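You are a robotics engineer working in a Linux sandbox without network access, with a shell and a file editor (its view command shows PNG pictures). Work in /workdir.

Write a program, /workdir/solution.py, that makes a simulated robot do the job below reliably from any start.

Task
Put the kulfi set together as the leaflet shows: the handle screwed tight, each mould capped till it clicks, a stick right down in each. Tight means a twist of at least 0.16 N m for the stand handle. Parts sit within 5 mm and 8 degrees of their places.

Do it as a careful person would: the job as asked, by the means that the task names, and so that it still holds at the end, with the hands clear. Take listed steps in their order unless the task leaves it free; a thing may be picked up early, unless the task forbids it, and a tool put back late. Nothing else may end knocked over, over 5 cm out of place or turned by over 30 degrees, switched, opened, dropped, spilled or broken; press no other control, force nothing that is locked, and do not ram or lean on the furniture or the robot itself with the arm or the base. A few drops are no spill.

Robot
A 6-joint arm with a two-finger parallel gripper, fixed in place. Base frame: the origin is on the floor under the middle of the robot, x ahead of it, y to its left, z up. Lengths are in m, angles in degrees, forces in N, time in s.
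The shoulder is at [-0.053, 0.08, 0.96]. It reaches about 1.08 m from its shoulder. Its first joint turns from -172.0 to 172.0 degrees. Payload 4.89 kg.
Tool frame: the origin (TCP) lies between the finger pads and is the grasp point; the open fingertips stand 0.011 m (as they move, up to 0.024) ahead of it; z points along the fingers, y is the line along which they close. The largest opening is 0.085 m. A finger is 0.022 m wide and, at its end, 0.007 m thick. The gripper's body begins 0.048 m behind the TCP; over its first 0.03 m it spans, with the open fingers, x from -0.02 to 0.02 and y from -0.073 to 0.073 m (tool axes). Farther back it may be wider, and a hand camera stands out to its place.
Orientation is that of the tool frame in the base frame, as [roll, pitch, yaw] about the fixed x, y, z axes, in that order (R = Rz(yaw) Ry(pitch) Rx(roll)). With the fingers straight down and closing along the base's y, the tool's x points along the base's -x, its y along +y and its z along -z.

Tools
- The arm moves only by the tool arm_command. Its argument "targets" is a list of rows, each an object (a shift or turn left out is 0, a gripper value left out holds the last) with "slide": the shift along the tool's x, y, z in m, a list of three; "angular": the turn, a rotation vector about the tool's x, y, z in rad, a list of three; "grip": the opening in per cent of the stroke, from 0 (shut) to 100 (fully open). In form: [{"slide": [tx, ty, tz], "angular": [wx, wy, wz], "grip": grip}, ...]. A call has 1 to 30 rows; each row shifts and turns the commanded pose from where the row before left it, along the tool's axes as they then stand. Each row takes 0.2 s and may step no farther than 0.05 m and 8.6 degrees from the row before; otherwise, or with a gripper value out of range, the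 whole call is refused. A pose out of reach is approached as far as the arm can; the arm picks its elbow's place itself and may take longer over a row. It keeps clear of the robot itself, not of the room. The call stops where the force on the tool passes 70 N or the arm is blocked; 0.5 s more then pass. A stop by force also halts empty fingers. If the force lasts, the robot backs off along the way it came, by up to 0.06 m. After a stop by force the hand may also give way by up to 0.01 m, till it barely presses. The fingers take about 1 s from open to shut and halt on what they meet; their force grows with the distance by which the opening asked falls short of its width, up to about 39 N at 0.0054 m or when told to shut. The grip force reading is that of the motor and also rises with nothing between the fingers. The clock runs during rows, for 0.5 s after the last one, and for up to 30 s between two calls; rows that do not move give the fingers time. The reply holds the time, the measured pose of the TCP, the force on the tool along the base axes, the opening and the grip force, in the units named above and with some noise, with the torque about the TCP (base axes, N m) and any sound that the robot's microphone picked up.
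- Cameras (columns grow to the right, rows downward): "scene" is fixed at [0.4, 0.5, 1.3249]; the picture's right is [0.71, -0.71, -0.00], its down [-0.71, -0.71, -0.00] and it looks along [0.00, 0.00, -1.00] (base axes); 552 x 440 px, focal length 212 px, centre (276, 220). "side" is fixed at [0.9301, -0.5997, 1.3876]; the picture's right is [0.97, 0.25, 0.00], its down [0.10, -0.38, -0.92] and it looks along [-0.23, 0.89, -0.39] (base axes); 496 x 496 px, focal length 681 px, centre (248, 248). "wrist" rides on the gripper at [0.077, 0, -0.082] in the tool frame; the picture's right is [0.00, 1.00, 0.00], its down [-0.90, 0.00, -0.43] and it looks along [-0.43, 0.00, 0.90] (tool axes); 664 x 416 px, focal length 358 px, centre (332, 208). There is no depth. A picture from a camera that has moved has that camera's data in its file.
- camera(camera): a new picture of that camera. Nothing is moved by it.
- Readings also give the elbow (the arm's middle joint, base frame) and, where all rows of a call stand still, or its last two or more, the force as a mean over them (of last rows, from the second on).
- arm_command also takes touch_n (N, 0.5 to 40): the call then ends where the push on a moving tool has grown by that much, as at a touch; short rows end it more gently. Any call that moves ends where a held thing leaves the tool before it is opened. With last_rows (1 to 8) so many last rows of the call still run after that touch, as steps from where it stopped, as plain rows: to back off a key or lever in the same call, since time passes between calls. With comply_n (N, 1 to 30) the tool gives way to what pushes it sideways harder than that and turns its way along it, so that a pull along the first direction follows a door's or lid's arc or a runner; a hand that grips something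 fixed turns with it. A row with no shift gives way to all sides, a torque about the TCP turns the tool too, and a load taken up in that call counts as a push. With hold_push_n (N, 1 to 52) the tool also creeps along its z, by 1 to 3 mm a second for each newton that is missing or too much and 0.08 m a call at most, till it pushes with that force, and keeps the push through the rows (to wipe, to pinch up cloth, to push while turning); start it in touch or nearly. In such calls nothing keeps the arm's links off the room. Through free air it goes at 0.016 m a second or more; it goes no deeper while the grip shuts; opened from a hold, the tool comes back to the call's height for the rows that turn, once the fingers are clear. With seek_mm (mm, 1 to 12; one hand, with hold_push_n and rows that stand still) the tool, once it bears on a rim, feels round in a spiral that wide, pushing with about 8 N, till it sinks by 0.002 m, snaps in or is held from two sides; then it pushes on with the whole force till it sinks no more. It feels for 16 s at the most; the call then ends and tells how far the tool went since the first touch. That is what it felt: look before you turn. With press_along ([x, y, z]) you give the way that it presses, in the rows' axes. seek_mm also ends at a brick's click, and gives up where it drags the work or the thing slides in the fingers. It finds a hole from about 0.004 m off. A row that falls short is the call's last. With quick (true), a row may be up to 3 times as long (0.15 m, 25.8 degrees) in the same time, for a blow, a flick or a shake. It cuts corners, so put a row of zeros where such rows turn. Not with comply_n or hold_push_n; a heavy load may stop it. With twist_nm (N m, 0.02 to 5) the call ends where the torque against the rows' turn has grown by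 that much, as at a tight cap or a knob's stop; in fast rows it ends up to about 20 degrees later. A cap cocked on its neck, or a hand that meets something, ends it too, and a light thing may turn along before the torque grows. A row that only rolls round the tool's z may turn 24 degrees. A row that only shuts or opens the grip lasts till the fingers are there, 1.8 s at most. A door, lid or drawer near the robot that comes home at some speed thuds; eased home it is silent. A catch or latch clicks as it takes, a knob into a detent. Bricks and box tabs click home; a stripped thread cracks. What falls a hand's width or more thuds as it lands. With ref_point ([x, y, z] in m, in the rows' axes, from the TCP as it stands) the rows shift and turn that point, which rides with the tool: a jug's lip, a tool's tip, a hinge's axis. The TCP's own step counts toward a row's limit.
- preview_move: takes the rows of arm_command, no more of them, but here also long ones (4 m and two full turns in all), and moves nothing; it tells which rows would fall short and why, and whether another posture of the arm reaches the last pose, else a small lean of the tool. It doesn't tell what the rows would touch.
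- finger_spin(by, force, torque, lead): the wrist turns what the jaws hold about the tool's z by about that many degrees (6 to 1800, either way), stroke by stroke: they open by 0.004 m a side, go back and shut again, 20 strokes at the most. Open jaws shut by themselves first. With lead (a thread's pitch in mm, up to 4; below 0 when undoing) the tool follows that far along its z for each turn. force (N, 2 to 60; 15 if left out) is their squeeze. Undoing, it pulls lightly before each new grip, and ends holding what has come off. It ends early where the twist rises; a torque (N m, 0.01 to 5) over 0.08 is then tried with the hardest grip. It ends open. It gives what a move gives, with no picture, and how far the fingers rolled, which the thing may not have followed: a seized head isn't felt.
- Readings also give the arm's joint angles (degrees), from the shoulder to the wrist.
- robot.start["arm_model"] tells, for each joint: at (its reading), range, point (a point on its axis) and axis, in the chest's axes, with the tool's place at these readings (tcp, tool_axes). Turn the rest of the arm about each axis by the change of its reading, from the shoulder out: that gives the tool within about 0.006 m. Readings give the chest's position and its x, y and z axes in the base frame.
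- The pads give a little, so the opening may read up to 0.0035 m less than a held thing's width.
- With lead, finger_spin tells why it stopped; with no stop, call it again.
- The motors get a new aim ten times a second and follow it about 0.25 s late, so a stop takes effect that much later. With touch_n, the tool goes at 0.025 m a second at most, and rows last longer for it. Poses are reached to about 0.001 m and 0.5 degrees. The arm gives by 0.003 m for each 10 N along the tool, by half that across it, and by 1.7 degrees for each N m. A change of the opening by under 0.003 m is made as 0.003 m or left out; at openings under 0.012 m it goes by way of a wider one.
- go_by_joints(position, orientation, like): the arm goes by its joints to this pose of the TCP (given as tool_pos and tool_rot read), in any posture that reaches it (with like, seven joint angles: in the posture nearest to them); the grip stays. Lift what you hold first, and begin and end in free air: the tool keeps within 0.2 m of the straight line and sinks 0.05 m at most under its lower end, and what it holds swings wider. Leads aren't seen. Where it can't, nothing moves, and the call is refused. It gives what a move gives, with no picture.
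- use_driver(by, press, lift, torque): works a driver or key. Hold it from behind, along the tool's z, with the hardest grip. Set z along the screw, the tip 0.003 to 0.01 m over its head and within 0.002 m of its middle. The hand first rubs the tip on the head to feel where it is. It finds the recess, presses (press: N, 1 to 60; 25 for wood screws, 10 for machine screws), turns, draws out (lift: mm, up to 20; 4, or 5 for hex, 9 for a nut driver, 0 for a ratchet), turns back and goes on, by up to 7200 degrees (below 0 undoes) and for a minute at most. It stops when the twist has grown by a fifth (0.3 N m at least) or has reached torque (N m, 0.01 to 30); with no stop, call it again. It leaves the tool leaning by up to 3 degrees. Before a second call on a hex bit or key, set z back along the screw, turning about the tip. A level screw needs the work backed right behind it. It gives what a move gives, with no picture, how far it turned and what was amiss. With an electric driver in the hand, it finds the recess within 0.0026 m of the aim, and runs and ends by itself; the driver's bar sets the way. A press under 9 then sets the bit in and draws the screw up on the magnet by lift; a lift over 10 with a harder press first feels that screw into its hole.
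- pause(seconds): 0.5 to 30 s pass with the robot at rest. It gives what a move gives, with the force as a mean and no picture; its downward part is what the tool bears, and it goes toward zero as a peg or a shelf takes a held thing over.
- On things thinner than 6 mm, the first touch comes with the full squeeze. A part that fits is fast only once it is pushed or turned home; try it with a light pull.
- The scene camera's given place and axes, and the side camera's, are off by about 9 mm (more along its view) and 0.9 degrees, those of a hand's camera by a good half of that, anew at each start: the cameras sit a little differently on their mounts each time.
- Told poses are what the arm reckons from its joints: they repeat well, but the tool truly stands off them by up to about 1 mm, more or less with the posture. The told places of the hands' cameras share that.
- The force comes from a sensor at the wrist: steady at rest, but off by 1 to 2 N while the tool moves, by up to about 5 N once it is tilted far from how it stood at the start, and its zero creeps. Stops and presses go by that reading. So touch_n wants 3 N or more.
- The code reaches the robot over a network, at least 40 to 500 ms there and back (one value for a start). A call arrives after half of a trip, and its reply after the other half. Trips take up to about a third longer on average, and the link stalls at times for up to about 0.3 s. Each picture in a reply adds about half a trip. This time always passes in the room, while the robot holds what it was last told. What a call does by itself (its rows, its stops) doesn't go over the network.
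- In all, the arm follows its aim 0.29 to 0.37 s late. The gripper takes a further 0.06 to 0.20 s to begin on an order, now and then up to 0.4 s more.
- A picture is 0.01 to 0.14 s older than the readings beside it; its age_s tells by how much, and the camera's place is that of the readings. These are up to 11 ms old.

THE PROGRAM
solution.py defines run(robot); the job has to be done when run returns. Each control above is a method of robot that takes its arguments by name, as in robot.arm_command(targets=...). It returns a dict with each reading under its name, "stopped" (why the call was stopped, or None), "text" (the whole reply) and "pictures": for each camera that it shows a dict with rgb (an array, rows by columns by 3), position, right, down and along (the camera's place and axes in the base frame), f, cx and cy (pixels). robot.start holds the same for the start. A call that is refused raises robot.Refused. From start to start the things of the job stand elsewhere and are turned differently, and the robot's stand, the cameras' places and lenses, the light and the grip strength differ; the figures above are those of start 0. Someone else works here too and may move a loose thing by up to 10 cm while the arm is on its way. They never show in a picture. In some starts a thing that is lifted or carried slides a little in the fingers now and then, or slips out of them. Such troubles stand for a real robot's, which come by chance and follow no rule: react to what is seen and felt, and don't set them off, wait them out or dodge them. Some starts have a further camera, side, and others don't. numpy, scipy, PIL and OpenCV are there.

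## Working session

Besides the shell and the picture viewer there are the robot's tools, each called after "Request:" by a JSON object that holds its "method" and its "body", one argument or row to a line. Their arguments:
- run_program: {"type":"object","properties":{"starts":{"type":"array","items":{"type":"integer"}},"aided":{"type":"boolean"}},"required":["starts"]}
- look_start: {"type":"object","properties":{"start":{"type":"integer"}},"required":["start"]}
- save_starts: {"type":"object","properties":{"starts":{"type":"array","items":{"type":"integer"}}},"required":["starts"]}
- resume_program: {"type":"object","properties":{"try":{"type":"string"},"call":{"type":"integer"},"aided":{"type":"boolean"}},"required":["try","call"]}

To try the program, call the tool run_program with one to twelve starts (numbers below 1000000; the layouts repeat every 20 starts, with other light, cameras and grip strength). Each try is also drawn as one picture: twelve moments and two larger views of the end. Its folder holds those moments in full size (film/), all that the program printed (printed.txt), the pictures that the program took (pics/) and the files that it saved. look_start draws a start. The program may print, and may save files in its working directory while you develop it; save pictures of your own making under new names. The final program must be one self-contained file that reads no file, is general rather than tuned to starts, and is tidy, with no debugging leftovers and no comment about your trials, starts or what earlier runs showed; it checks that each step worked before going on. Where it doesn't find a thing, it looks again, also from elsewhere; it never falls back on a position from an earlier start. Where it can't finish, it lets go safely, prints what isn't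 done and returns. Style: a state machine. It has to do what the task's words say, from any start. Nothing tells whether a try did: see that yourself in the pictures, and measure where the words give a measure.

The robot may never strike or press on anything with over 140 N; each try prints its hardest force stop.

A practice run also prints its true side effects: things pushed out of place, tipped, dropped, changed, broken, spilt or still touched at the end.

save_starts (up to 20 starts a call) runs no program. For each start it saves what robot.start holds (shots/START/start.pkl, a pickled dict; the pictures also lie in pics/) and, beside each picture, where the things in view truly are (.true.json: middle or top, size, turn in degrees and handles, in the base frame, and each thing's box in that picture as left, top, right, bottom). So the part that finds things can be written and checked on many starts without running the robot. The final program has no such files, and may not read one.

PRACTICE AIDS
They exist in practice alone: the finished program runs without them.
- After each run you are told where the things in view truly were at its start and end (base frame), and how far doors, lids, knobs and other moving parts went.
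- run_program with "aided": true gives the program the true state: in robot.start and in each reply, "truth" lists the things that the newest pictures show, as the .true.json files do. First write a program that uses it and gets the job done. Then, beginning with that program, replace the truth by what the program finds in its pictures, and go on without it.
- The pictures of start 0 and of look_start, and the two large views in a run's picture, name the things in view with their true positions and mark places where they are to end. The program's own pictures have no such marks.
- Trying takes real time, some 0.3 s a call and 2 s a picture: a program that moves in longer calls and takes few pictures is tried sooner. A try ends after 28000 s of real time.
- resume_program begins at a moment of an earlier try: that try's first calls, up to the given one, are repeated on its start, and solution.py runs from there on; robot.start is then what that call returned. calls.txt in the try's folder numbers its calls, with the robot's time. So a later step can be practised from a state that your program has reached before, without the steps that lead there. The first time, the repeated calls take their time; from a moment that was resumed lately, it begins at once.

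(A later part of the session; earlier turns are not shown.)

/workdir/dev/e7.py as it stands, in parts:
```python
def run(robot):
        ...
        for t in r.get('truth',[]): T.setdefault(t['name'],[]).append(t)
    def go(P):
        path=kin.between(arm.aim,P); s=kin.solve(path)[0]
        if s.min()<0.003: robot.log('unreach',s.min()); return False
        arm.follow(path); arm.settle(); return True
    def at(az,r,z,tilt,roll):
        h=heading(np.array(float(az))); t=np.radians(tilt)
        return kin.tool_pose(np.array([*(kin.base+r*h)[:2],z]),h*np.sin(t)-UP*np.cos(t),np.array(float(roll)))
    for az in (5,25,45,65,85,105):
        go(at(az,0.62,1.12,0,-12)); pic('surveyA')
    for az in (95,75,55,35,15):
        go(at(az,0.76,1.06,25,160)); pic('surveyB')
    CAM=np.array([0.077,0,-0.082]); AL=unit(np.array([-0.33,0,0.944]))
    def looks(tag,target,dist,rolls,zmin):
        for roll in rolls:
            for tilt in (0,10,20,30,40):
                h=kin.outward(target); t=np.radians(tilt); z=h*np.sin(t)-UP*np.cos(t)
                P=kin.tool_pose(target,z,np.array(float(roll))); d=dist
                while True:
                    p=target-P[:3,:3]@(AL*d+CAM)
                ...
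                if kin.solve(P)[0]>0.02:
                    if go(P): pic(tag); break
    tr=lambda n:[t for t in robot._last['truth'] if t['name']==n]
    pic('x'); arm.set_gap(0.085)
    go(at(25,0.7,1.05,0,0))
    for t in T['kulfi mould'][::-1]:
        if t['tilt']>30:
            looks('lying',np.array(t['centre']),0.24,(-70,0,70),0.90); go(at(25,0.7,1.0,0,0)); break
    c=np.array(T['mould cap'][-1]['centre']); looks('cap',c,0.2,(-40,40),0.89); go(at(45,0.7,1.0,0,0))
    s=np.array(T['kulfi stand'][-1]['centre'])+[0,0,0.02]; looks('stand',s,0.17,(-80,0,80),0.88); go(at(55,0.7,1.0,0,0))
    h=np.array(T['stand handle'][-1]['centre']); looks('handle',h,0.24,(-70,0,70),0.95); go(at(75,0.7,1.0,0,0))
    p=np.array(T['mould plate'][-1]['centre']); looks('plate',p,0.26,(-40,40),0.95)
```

View /workdir/v/s.png

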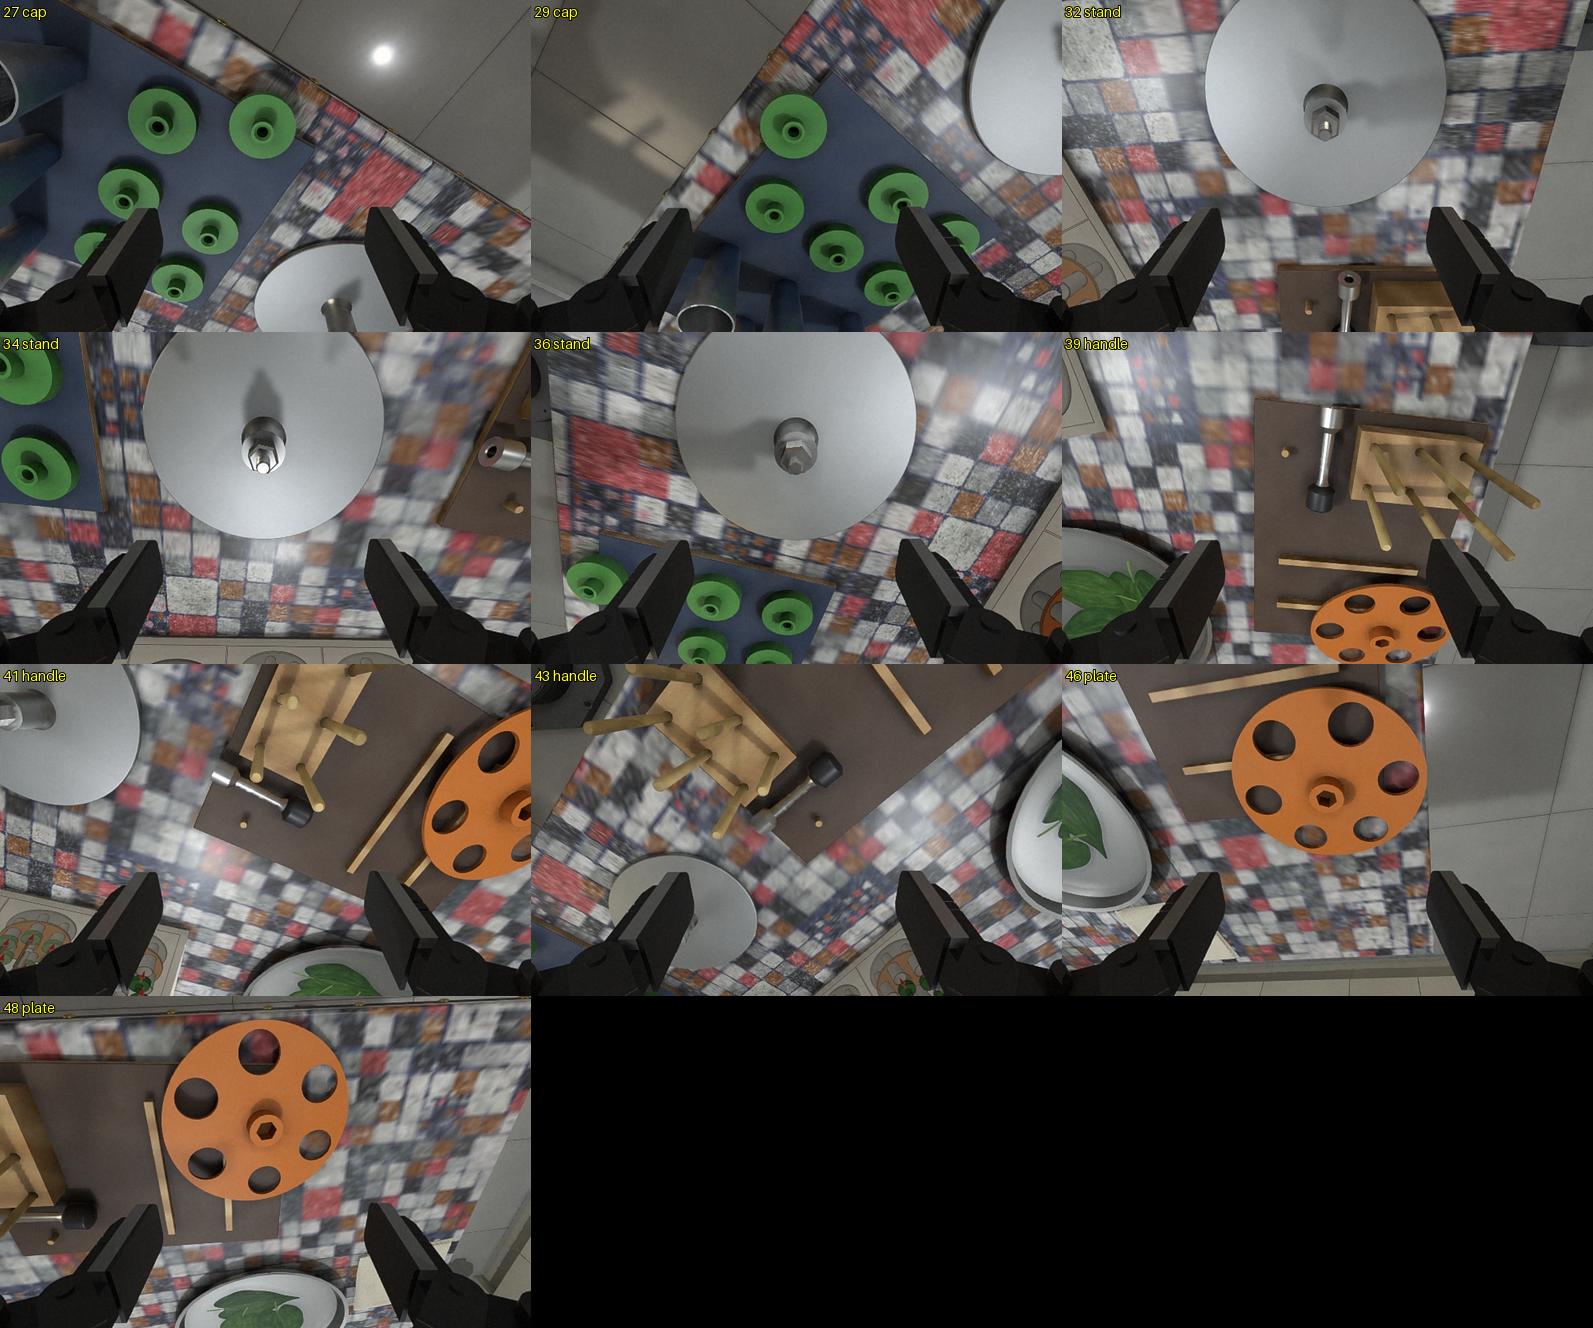

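```bash
cd /workdir/dev; python - <<'E'
s=open('e7.py').read()
s=s.replace("for az in (5,25,45,65,85,105):\n        go(at(az,0.62,1.12,0,-12))","for az in (14,33,52,71,90):\n        go(at(az,0.72,1.12,0,-12))")
s=s.replace("for az in (95,75,55,35,15):\n        go(at(az,0.76,1.06,25,160))","for az in (88,70,52,34,16):\n        go(at(az,0.78,1.07,25,160))")
s=s.replace("    c=np.array(T['mould cap']","    m=[t for t in T['kulfi mould'] if t['tilt']<30][-1]; looks('mould',np.array(m['centre'])+[0,0,0.037],0.17,(-40,40),0.92); go(at(35,0.7,1.0,0,0))\n    c=np.array(T['mould cap']")
open('e7.py','w').write(s)
E
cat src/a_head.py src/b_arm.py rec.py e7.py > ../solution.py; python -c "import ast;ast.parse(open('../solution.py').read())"
```

```text
(no output)
```

Request:
{"method": "run_program", "body": {
  "starts": [100,101,102,103,104,105,106,107,108,109],
  "aided": true
}}

```text
start 100: the program ran to its end; ended at 94 s after 58 calls; force stops 0; side effects: none; picture: runs/009_start100/film.png
truly, at the start (base frame, m): kulfi stand middle [0.582, 0.657, 0.796], turned 31.0 degrees; mould plate middle [0.22, 0.87, 0.784], turned 56.0 degrees; kulfi mould middle [0.706, 0.271, 0.805], turned -44.0 degrees; bamboo stick middle [0.305, 0.684, 0.83], turned -46.0 degrees; kulfi mould middle [0.756, 0.323, 0.805], turned -44.0 degrees; bamboo stick middle [0.334, 0.712, 0.83], turned -46.0 degrees; kulfi mould middle [0.824, 0.371, 0.805], turned -160.0 degrees; bamboo stick middle [0.363, 0.74, 0.83], turned -46.0 degrees; kulfi mould middle [0.759, 0.22, 0.805], turned -44.0 degrees; bamboo stick middle [0.332, 0.657, 0.83], turned -46.0 degrees; kulfi mould middle [0.816, 0.249, 0.805], turned 42.0 degrees; bamboo stick middle [0.361,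 0.685, 0.83], turned -46.0 degrees; kulfi mould middle [0.935, 0.358, 0.776], turned 139.0 degrees; bamboo stick middle [0.389, 0.712, 0.83], turned -46.0 degrees; stand handle middle [0.403, 0.8, 0.781], turned 5.0 degrees; mould cap middle [0.599, 0.374, 0.779], turned -44.0 degrees
truly, at the end (base frame, m): kulfi stand middle [0.582, 0.657, 0.796], turned 31.0 degrees; mould plate middle [0.22, 0.87, 0.784], turned 56.0 degrees; kulfi mould middle [0.706, 0.271, 0.805], turned -44.0 degrees; bamboo stick middle [0.305, 0.684, 0.83], turned -46.0 degrees; kulfi mould middle [0.756, 0.323, 0.805], turned -44.0 degrees; bamboo stick middle [0.334, 0.712, 0.83], turned -46.0 degrees; kulfi mould middle [0.824, 0.371, 0.805], turned -160.0 degrees; bamboo stick middle [0.363, 0.74, 0.83], turned -46.0 degrees; kulfi mould middle [0.759, 0.22, 0.805], turned -44.0 degrees; bamboo stick middle [0.332, 0.657, 0.83], turned -46.0 degrees; kulfi mould middle [0.816, 0.249, 0.805], turned 42.0 degrees; bamboo stick middle [0.361, 0.685, 0.83], turned -46.0 degrees; kulfi mould middle [0.935, 0.358, 0.776], turned 139.0 degrees; bamboo stick middle [0.389, 0.712, 0.83], turned -46.0 degrees; stand handle middle [0.403, 0.8, 0.781], turned 5.0 degrees; mould cap middle [0.599, 0.374, 0.779], turned -44.0 degrees

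start 101: the program ran to its end; ended at 109 s after 58 calls; force stops 0; side effects: none; picture: runs/009_start101/film.png
truly, at the start (base frame, m): kulfi stand middle [0.511, 0.68, 0.796], turned -40.0 degrees; mould plate middle [0.164, 0.961, 0.783], turned -34.0 degrees; kulfi mould middle [0.626, 0.346, 0.805], turned -50.0 degrees; bamboo stick middle [0.23, 0.75, 0.83], turned -51.0 degrees; kulfi mould middle [0.681, 0.393, 0.805], turned -50.0 degrees; bamboo stick middle [0.261, 0.775, 0.83], turned -51.0 degrees; kulfi mould middle [0.736, 0.439, 0.805], turned -50.0 degrees; bamboo stick middle [0.293, 0.8, 0.83], turned -51.0 degrees; kulfi mould middle [0.656, 0.264, 0.805], turned -53.0 degrees; bamboo stick middle [0.254, 0.72, 0.83], turned -51.0 degrees; kulfi mould middle [0.73, 0.31, 0.805], turned 74.0 degrees; bamboo stick middle [0.285, 0.745, 0.83], turned -51.0 degrees; kulfi mould middle [0.85, 0.338, 0.776], turned -132.0 degrees; bamboo stick middle [0.316, 0.77, 0.83], turned -51.0 degrees; stand handle middle [0.359, 0.865, 0.777], turned 57.0 degrees; mould cap middle [0.53, 0.459, 0.779], turned -50.0 degrees
truly, at the end (base frame, m): kulfi stand middle [0.511, 0.68, 0.796], turned -40.0 degrees; mould plate middle [0.164, 0.961, 0.783], turned -34.0 degrees; kulfi mould middle [0.626, 0.346, 0.805], turned -50.0 degrees; bamboo stick middle [0.23, 0.75, 0.83], turned -51.0 degrees; kulfi mould middle [0.681, 0.393, 0.805], turned -50.0 degrees; bamboo stick middle [0.261, 0.775, 0.83], turned -51.0 degrees; kulfi mould middle [0.736, 0.439, 0.805], turned -50.0 degrees; bamboo stick middle [0.293, 0.8, 0.83], turned -51.0 degrees; kulfi mould middle [0.656, 0.264, 0.805], turned -53.0 degrees; bamboo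 stick middle [0.254, 0.72, 0.83], turned -51.0 degrees; kulfi mould middle [0.73, 0.31, 0.805], turned 74.0 degrees; bamboo stick middle [0.285, 0.745, 0.83], turned -51.0 degrees; kulfi mould middle [0.85, 0.338, 0.776], turned -132.0 degrees; bamboo stick middle [0.316, 0.77, 0.83], turned -51.0 degrees; stand handle middle [0.359, 0.865, 0.777], turned 57.0 degrees; mould cap middle [0.53, 0.459, 0.779], turned -50.0 degrees

start 102: the program ran to its end; ended at 87 s after 51 calls; force stops 0; side effects: none; picture: runs/009_start102/film.png
truly, at the start (base frame, m): kulfi stand middle [0.494, 0.773, 0.796], turned -140.0 degrees; mould plate middle [0.117, 0.976, 0.784], turned -178.0 degrees; kulfi mould middle [0.614, 0.416, 0.805], turned -115.0 degrees; bamboo stick middle [0.221, 0.808, 0.83], turned -47.0 degrees; kulfi mould middle [0.689, 0.489, 0.805], turned -46.0 degrees; bamboo stick middle [0.25, 0.835, 0.83], turned -47.0 degrees; kulfi mould middle [0.741, 0.54, 0.805], turned -46.0 degrees; bamboo stick middle [0.279, 0.862, 0.83], turned -47.0 degrees; kulfi mould middle [0.689, 0.386, 0.805], turned -46.0 degrees; bamboo stick middle [0.247, 0.78, 0.83], turned -47.0 degrees; kulfi mould middle [0.741, 0.436, 0.805], turned -46.0 degrees; bamboo stick middle [0.276, 0.807, 0.83], turned -47.0 degrees; kulfi mould middle [0.833, 0.489, 0.805], turned -130.0 degrees; bamboo stick middle [0.305, 0.834, 0.83], turned -47.0 degrees; stand handle middle [0.374, 0.921, 0.778], turned 108.0 degrees; mould cap middle [0.499, 0.519, 0.778], turned 28.0 degrees
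truly, at the end (base frame, m): kulfi stand middle [0.494, 0.773, 0.796], turned -140.0 degrees; mould plate middle [0.117, 0.976, 0.784], turned -178.0 degrees; kulfi mould middle [0.614, 0.416, 0.805], turned -115.0 degrees; bamboo stick middle [0.221, 0.808, 0.83], turned -47.0 degrees; kulfi mould middle [0.689, 0.489, 0.805], turned -46.0 degrees; bamboo stick middle [0.25, 0.835, 0.83], turned -47.0 degrees; kulfi mould middle [0.741, 0.54, 0.805], turned -46.0 degrees; bamboo stick middle [0.279, 0.862, 0.83], turned -47.0 degrees; kulfi mould middle [0.689, 0.386, 0.805], turned -46.0 degrees; bamboo stick middle [0.247, 0.78, 0.83], turned -47.0 degrees; kulfi mould middle [0.741, 0.436, 0.805], turned -46.0 degrees; bamboo stick middle [0.276, 0.807, 0.83], turned -47.0 degrees; kulfi mould middle [0.833, 0.489, 0.805], turned -130.0 degrees; bamboo stick middle [0.305, 0.834, 0.83], turned -47.0 degrees; stand handle middle [0.374, 0.921, 0.778], turned 108.0 degrees; mould cap middle [0.499, 0.519, 0.778], turned 28.0 degrees

start 103: the program ran to its end; ended at 105 s after 58 calls; force stops 0; side effects: none; picture: runs/009_start103/film.png
truly, at the start (base frame, m): kulfi stand middle [0.416, 0.702, 0.796], turned -163.0 degrees; mould plate middle [0.048, 0.947, 0.783], turned 25.0 degrees; kulfi mould middle [0.644, 0.408, 0.805], turned -102.0 degrees; bamboo stick middle [0.169, 0.781, 0.83], turned -48.0 degrees; kulfi mould middle [0.666, 0.473, 0.805], turned -41.0 degrees; bamboo stick middle [0.199, 0.808, 0.83], turned -48.0 degrees; kulfi mould middle [0.715, 0.54, 0.805], turned 2.0 degrees; bamboo stick middle [0.229, 0.835, 0.83], turned -48.0 degrees; kulfi mould middle [0.676, 0.326, 0.805], turned 9.0 degrees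; bamboo stick middle [0.195, 0.753, 0.83], turned -48.0 degrees; kulfi mould middle [0.775, 0.363, 0.776], turned 57.0 degrees; bamboo stick middle [0.225, 0.779, 0.83], turned -48.0 degrees; kulfi mould middle [0.769, 0.479, 0.805], turned -41.0 degrees; bamboo stick middle [0.254, 0.806, 0.83], turned -48.0 degrees; stand handle middle [0.315, 0.905, 0.778], turned -49.0 degrees; mould cap middle [0.507, 0.515, 0.779], turned -41.0 degrees
truly, at the end (base frame, m): kulfi stand middle [0.416, 0.702, 0.796], turned -163.0 degrees; mould plate middle [0.048, 0.947, 0.783], turned 25.0 degrees; kulfi mould middle [0.644, 0.408, 0.805], turned -102.0 degrees; bamboo stick middle [0.169, 0.781, 0.83], turned -48.0 degrees; kulfi mould middle [0.666, 0.473, 0.805], turned -41.0 degrees; bamboo stick middle [0.199, 0.808, 0.83], turned -48.0 degrees; kulfi mould middle [0.715, 0.54, 0.805], turned 2.0 degrees; bamboo stick middle [0.229, 0.835, 0.83], turned -48.0 degrees; kulfi mould middle [0.676, 0.326, 0.805], turned 9.0 degrees; bamboo stick middle [0.195, 0.753, 0.83], turned -48.0 degrees; kulfi mould middle [0.775, 0.363, 0.776], turned 57.0 degrees; bamboo stick middle [0.225, 0.779, 0.83], turned -48.0 degrees; kulfi mould middle [0.769, 0.479, 0.805], turned -41.0 degrees; bamboo stick middle [0.254, 0.806, 0.83], turned -48.0 degrees; stand handle middle [0.315, 0.905, 0.778], turned -49.0 degrees; mould cap middle [0.507, 0.515, 0.779], turned -41.0 degrees

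start 104: the program ran to its end; ended at 104 s after 58 calls; force stops 0; side effects: none; picture: runs/009_start104/film.png
truly, at the start (base frame, m): kulfi stand middle [0.385, 0.591, 0.796], turned 13.0 degrees; mould plate middle [0.167, 0.881, 0.787], turned -80.0 degrees; kulfi mould middle [0.544, 0.287, 0.805], turned -48.0 degrees; bamboo stick middle [0.154, 0.669, 0.83], turned -46.0 degrees; kulfi mould middle [0.598, 0.335, 0.805], turned -48.0 degrees; bamboo stick middle [0.183, 0.696, 0.83], turned -46.0 degrees; kulfi mould middle [0.661, 0.403, 0.805], turned -27.0 degrees; bamboo stick middle [0.212, 0.724, 0.83], turned -46.0 degrees; kulfi mould middle [0.567, 0.225, 0.805], turned -28.0 degrees; bamboo stick middle [0.181, 0.641, 0.83], turned -46.0 degrees; kulfi mould middle [0.741, 0.26, 0.777], turned -122.0 degrees; bamboo stick middle [0.21, 0.669, 0.83], turned -46.0 degrees; kulfi mould middle [0.732, 0.331, 0.805], turned 59.0 degrees; bamboo stick middle [0.239, 0.696, 0.83], turned -46.0 degrees; stand handle middle [0.282, 0.764, 0.818], turned -46.0 degrees; mould cap middle [0.445, 0.397, 0.779], turned -48.0 degrees
truly, at the end (base frame, m): kulfi stand middle [0.385, 0.591, 0.796], turned 13.0 degrees; mould plate middle [0.167, 0.881, 0.787], turned -80.0 degrees; kulfi mould middle [0.544, 0.287, 0.805], turned -48.0 degrees; bamboo stick middle [0.154, 0.669, 0.83], turned -46.0 degrees; kulfi mould middle [0.598, 0.335, 0.805], turned -48.0 degrees; bamboo stick middle [0.183, 0.696, 0.83], turned -46.0 degrees; kulfi mould middle [0.661, 0.403, 0.805], turned -27.0 degrees; bamboo stick middle [0.212, 0.724, 0.83], turned -46.0 degrees; kulfi mould middle [0.567, 0.225, 0.805], turned -28.0 degrees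; bamboo stick middle [0.181, 0.641, 0.83], turned -46.0 degrees; kulfi mould middle [0.741, 0.26, 0.777], turned -122.0 degrees; bamboo stick middle [0.21, 0.669, 0.83], turned -46.0 degrees; kulfi mould middle [0.732, 0.331, 0.805], turned 59.0 degrees; bamboo stick middle [0.239, 0.696, 0.83], turned -46.0 degrees; stand handle middle [0.282, 0.764, 0.818], turned -46.0 degrees; mould cap middle [0.445, 0.397, 0.779], turned -48.0 degrees

start 105: the program ran to its end; ended at 96 s after 51 calls; force stops 0; side effects: none; picture: runs/009_start105/film.png
truly, at the start (base frame, m): kulfi stand middle [0.392, 0.742, 0.796], turned -34.0 degrees; mould plate middle [-0.023, 0.965, 0.781], turned 120.0 degrees; kulfi mould middle [0.537, 0.37, 0.805], turned -162.0 degrees; bamboo stick middle [0.099, 0.779, 0.83], turned -45.0 degrees; kulfi mould middle [0.58, 0.474, 0.805], turned -40.0 degrees; bamboo stick middle [0.127, 0.808, 0.83], turned -45.0 degrees; kulfi mould middle [0.626, 0.529, 0.805], turned -40.0 degrees; bamboo stick middle [0.156, 0.836, 0.83], turned -45.0 degrees; kulfi mould middle [0.612, 0.348, 0.805], turned 56.0 degrees; bamboo stick middle [0.126, 0.752, 0.83], turned -45.0 degrees; kulfi mould middle [0.636, 0.427, 0.805], turned -40.0 degrees; bamboo stick middle [0.154, 0.781, 0.83], turned -45.0 degrees; kulfi mould middle [0.67, 0.486, 0.805], turned 45.0 degrees; bamboo stick middle [0.183, 0.809, 0.83], turned -45.0 degrees; stand handle middle [0.209, 0.943, 0.778], turned -33.0 degrees; mould cap middle [0.377, 0.506, 0.777], turned 61.0 degrees
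truly, at the end (base frame, m): kulfi stand middle [0.392, 0.742, 0.796], turned -34.0 degrees; mould plate middle [-0.023, 0.965, 0.781], turned 120.0 degrees; kulfi mould middle [0.537, 0.37, 0.805], turned -162.0 degrees; bamboo stick middle [0.099, 0.779, 0.83], turned -45.0 degrees; kulfi mould middle [0.58, 0.474, 0.805], turned -40.0 degrees; bamboo stick middle [0.127, 0.808, 0.83], turned -45.0 degrees; kulfi mould middle [0.626, 0.529, 0.805], turned -40.0 degrees; bamboo stick middle [0.156, 0.836, 0.83], turned -45.0 degrees; kulfi mould middle [0.612, 0.348, 0.805], turned 56.0 degrees; bamboo stick middle [0.126, 0.752, 0.83], turned -45.0 degrees; kulfi mould middle [0.636, 0.427, 0.805], turned -40.0 degrees; bamboo stick middle [0.154, 0.781, 0.83], turned -45.0 degrees; kulfi mould middle [0.67, 0.486, 0.805], turned 45.0 degrees; bamboo stick middle [0.183, 0.809, 0.83], turned -45.0 degrees; stand handle middle [0.209, 0.943, 0.778], turned -33.0 degrees; mould cap middle [0.377, 0.506, 0.777], turned 61.0 degrees

start 106: the program ran to its end; ended at 112 s after 58 calls; force stops 0; side effects: none; picture: runs/009_start106/film.png
truly, at the start (base frame, m): kulfi stand middle [0.475, 0.659, 0.796], turned -31.0 degrees; mould plate middle [0.121, 0.926, 0.787], turned -158.0 degrees; kulfi mould middle [0.639, 0.349, 0.805], turned 173.0 degrees; bamboo stick middle [0.213, 0.767, 0.83], turned -45.0 degrees; kulfi mould middle [0.713, 0.38, 0.805], turned -46.0 degrees; bamboo stick middle [0.241, 0.795, 0.83], turned -45.0 degrees; kulfi mould middle [0.74, 0.477, 0.805], turned 172.0 degrees; bamboo stick middle [0.269, 0.823, 0.83], turned -45.0 degrees; kulfi mould middle [0.678, 0.262, 0.805], turned -6.0 degrees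; bamboo stick middle [0.24, 0.74, 0.83], turned -45.0 degrees; kulfi mould middle [0.816, 0.329, 0.777], turned 73.0 degrees; bamboo stick middle [0.268, 0.768, 0.83], turned -45.0 degrees; kulfi mould middle [0.78, 0.411, 0.805], turned -45.0 degrees; bamboo stick middle [0.296, 0.797, 0.83], turned -45.0 degrees; stand handle middle [0.345, 0.838, 0.781], turned 80.0 degrees; mould cap middle [0.521, 0.466, 0.779], turned -45.0 degrees
truly, at the end (base frame, m): kulfi stand middle [0.475, 0.659, 0.796], turned -31.0 degrees; mould plate middle [0.121, 0.926, 0.787], turned -158.0 degrees; kulfi mould middle [0.639, 0.349, 0.805], turned 173.0 degrees; bamboo stick middle [0.213, 0.767, 0.83], turned -45.0 degrees; kulfi mould middle [0.713, 0.38, 0.805], turned -46.0 degrees; bamboo stick middle [0.241, 0.795, 0.83], turned -45.0 degrees; kulfi mould middle [0.74, 0.477, 0.805], turned 172.0 degrees; bamboo stick middle [0.269, 0.823, 0.83], turned -45.0 degrees; kulfi mould middle [0.678, 0.262, 0.805], turned -6.0 degrees; bamboo stick middle [0.24, 0.74, 0.83], turned -45.0 degrees; kulfi mould middle [0.816, 0.329, 0.777], turned 73.0 degrees; bamboo stick middle [0.268, 0.768, 0.83], turned -45.0 degrees; kulfi mould middle [0.78, 0.411, 0.805], turned -45.0 degrees; bamboo stick middle [0.296, 0.797, 0.83], turned -45.0 degrees; stand handle middle [0.345, 0.838, 0.781], turned 80.0 degrees; mould cap middle [0.521, 0.466, 0.779], turned -45.0 degrees

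start 107: the program ran to its end; ended at 94 s after 58 calls; force stops 0; side effects: none; picture: runs/009_start107/film.png
truly, at the start (base frame, m): kulfi stand middle [0.347, 0.646, 0.796], turned -142.0 degrees; mould plate middle [0.061, 0.917, 0.787], turned 3.0 degrees; kulfi mould middle [0.525, 0.306, 0.805], turned -143.0 degrees; bamboo stick middle [0.132, 0.726, 0.83], turned -36.0 degrees; kulfi mould middle [0.571, 0.377, 0.805], turned -45.0 degrees; bamboo stick middle [0.156, 0.759, 0.83], turned -36.0 degrees; kulfi mould middle [0.652, 0.436, 0.805], turned -154.0 degrees; bamboo stick middle [0.179, 0.791, 0.83], turned -36.0 degrees; kulfi mould middle [0.574, 0.26, 0.805], turned 91.0 degrees; bamboo stick middle [0.163, 0.704, 0.83], turned -36.0 degrees; kulfi mould middle [0.632, 0.345, 0.805], turned 78.0 degrees; bamboo stick middle [0.187, 0.736, 0.83], turned -36.0 degrees; kulfi mould middle [0.723, 0.435, 0.777], turned -47.0 degrees; bamboo stick middle [0.21, 0.769, 0.83], turned -36.0 degrees; stand handle middle [0.191, 0.831, 0.781], turned 138.0 degrees; mould cap middle [0.37, 0.446, 0.777], turned 85.0 degrees
truly, at the end (base frame, m): kulfi stand middle [0.347, 0.646, 0.796], turned -142.0 degrees; mould plate middle [0.061, 0.917, 0.787], turned 3.0 degrees; kulfi mould middle [0.525, 0.306, 0.805], turned -143.0 degrees; bamboo stick middle [0.132, 0.726, 0.83], turned -36.0 degrees; kulfi mould middle [0.571, 0.377, 0.805], turned -45.0 degrees; bamboo stick middle [0.156, 0.759, 0.83], turned -36.0 degrees; kulfi mould middle [0.652, 0.436, 0.805], turned -154.0 degrees; bamboo stick middle [0.179, 0.791, 0.83], turned -36.0 degrees; kulfi mould middle [0.574, 0.26, 0.805], turned 91.0 degrees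; bamboo stick middle [0.163, 0.704, 0.83], turned -36.0 degrees; kulfi mould middle [0.632, 0.345, 0.805], turned 78.0 degrees; bamboo stick middle [0.187, 0.736, 0.83], turned -36.0 degrees; kulfi mould middle [0.723, 0.435, 0.777], turned -47.0 degrees; bamboo stick middle [0.21, 0.769, 0.83], turned -36.0 degrees; stand handle middle [0.191, 0.831, 0.781], turned 138.0 degrees; mould cap middle [0.37, 0.446, 0.777], turned 85.0 degrees

start 108: the program ran to its end; ended at 86 s after 51 calls; force stops 0; side effects: none; picture: runs/009_start108/film.png
truly, at the start (base frame, m): kulfi stand middle [0.509, 0.789, 0.796], turned -23.0 degrees; mould plate middle [0.094, 0.976, 0.782], turned 148.0 degrees; kulfi mould middle [0.651, 0.445, 0.805], turned -50.0 degrees; bamboo stick middle [0.246, 0.824, 0.83], turned -36.0 degrees; kulfi mould middle [0.706, 0.491, 0.805], turned -50.0 degrees; bamboo stick middle [0.269, 0.857, 0.83], turned -36.0 degrees; kulfi mould middle [0.773, 0.518, 0.805], turned 0.0 degrees; bamboo stick middle [0.293, 0.889, 0.83], turned -36.0 degrees; kulfi mould middle [0.683, 0.36, 0.805], turned -111.0 degrees; bamboo stick middle [0.277, 0.802, 0.83], turned -36.0 degrees; kulfi mould middle [0.756, 0.419, 0.805], turned -71.0 degrees; bamboo stick middle [0.3, 0.835, 0.83], turned -36.0 degrees; kulfi mould middle [0.818, 0.469, 0.805], turned 34.0 degrees; bamboo stick middle [0.324, 0.867, 0.83], turned -36.0 degrees; stand handle middle [0.306, 0.942, 0.781], turned -151.0 degrees; mould cap middle [0.556, 0.559, 0.779], turned -50.0 degrees
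truly, at the end (base frame, m): kulfi stand middle [0.509, 0.789, 0.796], turned -23.0 degrees; mould plate middle [0.094, 0.976, 0.782], turned 148.0 degrees; kulfi mould middle [0.651, 0.445, 0.805], turned -50.0 degrees; bamboo stick middle [0.246, 0.824, 0.83], turned -36.0 degrees; kulfi mould middle [0.706, 0.491, 0.805], turned -50.0 degrees; bamboo stick middle [0.269, 0.857, 0.83], turned -36.0 degrees; kulfi mould middle [0.773, 0.518, 0.805], turned 0.0 degrees; bamboo stick middle [0.293, 0.889, 0.83], turned -36.0 degrees; kulfi mould middle [0.683, 0.36, 0.805], turned -111.0 degrees; bamboo stick middle [0.277, 0.802, 0.83], turned -36.0 degrees; kulfi mould middle [0.756, 0.419, 0.805], turned -71.0 degrees; bamboo stick middle [0.3, 0.835, 0.83], turned -36.0 degrees; kulfi mould middle [0.818, 0.469, 0.805], turned 34.0 degrees; bamboo stick middle [0.324, 0.867, 0.83], turned -36.0 degrees; stand handle middle [0.306, 0.942, 0.781], turned -151.0 degrees; mould cap middle [0.556, 0.559, 0.779], turned -50.0 degrees

start 109: the program ran to its end; ended at 87 s after 51 calls; force stops 0; side effects: none; picture: runs/009_start109/film.png
truly, at the start (base frame, m): kulfi stand middle [0.389, 0.627, 0.796], turned -47.0 degrees; mould plate middle [-0.019, 0.909, 0.781], turned 27.0 degrees; kulfi mould middle [0.558, 0.338, 0.805], turned -36.0 degrees; bamboo stick middle [0.13, 0.731, 0.83], turned -37.0 degrees; kulfi mould middle [0.601, 0.397, 0.805], turned -36.0 degrees; bamboo stick middle [0.153, 0.763, 0.83], turned -37.0 degrees; kulfi mould middle [0.643, 0.455, 0.805], turned -36.0 degrees; bamboo stick middle [0.177, 0.795, 0.83], turned -37.0 degrees; kulfi mould middle [0.602, 0.273, 0.805], turned -45.0 degrees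; bamboo stick middle [0.16, 0.709, 0.83], turned -37.0 degrees; kulfi mould middle [0.661, 0.353, 0.805], turned -36.0 degrees; bamboo stick middle [0.184, 0.741, 0.83], turned -37.0 degrees; kulfi mould middle [0.703, 0.411, 0.805], turned -36.0 degrees; bamboo stick middle [0.208, 0.773, 0.83], turned -37.0 degrees; stand handle middle [0.208, 0.876, 0.781], turned -82.0 degrees; mould cap middle [0.439, 0.426, 0.779], turned -36.0 degrees
truly, at the end (base frame, m): kulfi stand middle [0.389, 0.627, 0.796], turned -47.0 degrees; mould plate middle [-0.019, 0.909, 0.781], turned 27.0 degrees; kulfi mould middle [0.558, 0.338, 0.805], turned -36.0 degrees; bamboo stick middle [0.13, 0.731, 0.83], turned -37.0 degrees; kulfi mould middle [0.601, 0.397, 0.805], turned -36.0 degrees; bamboo stick middle [0.153, 0.763, 0.83], turned -37.0 degrees; kulfi mould middle [0.643, 0.455, 0.805], turned -36.0 degrees; bamboo stick middle [0.177, 0.795, 0.83], turned -37.0 degrees; kulfi mould middle [0.602, 0.273, 0.805], turned -45.0 degrees; bamboo stick middle [0.16, 0.709, 0.83], turned -37.0 degrees; kulfi mould middle [0.661, 0.353, 0.805], turned -36.0 degrees; bamboo stick middle [0.184, 0.741, 0.83], turned -37.0 degrees; kulfi mould middle [0.703, 0.411, 0.805], turned -36.0 degrees; bamboo stick middle [0.208, 0.773, 0.83], turned -37.0 degrees; stand handle middle [0.208, 0.876, 0.781], turned -82.0 degrees; mould cap middle [0.439, 0.426, 0.779], turned -36.0 degrees
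```

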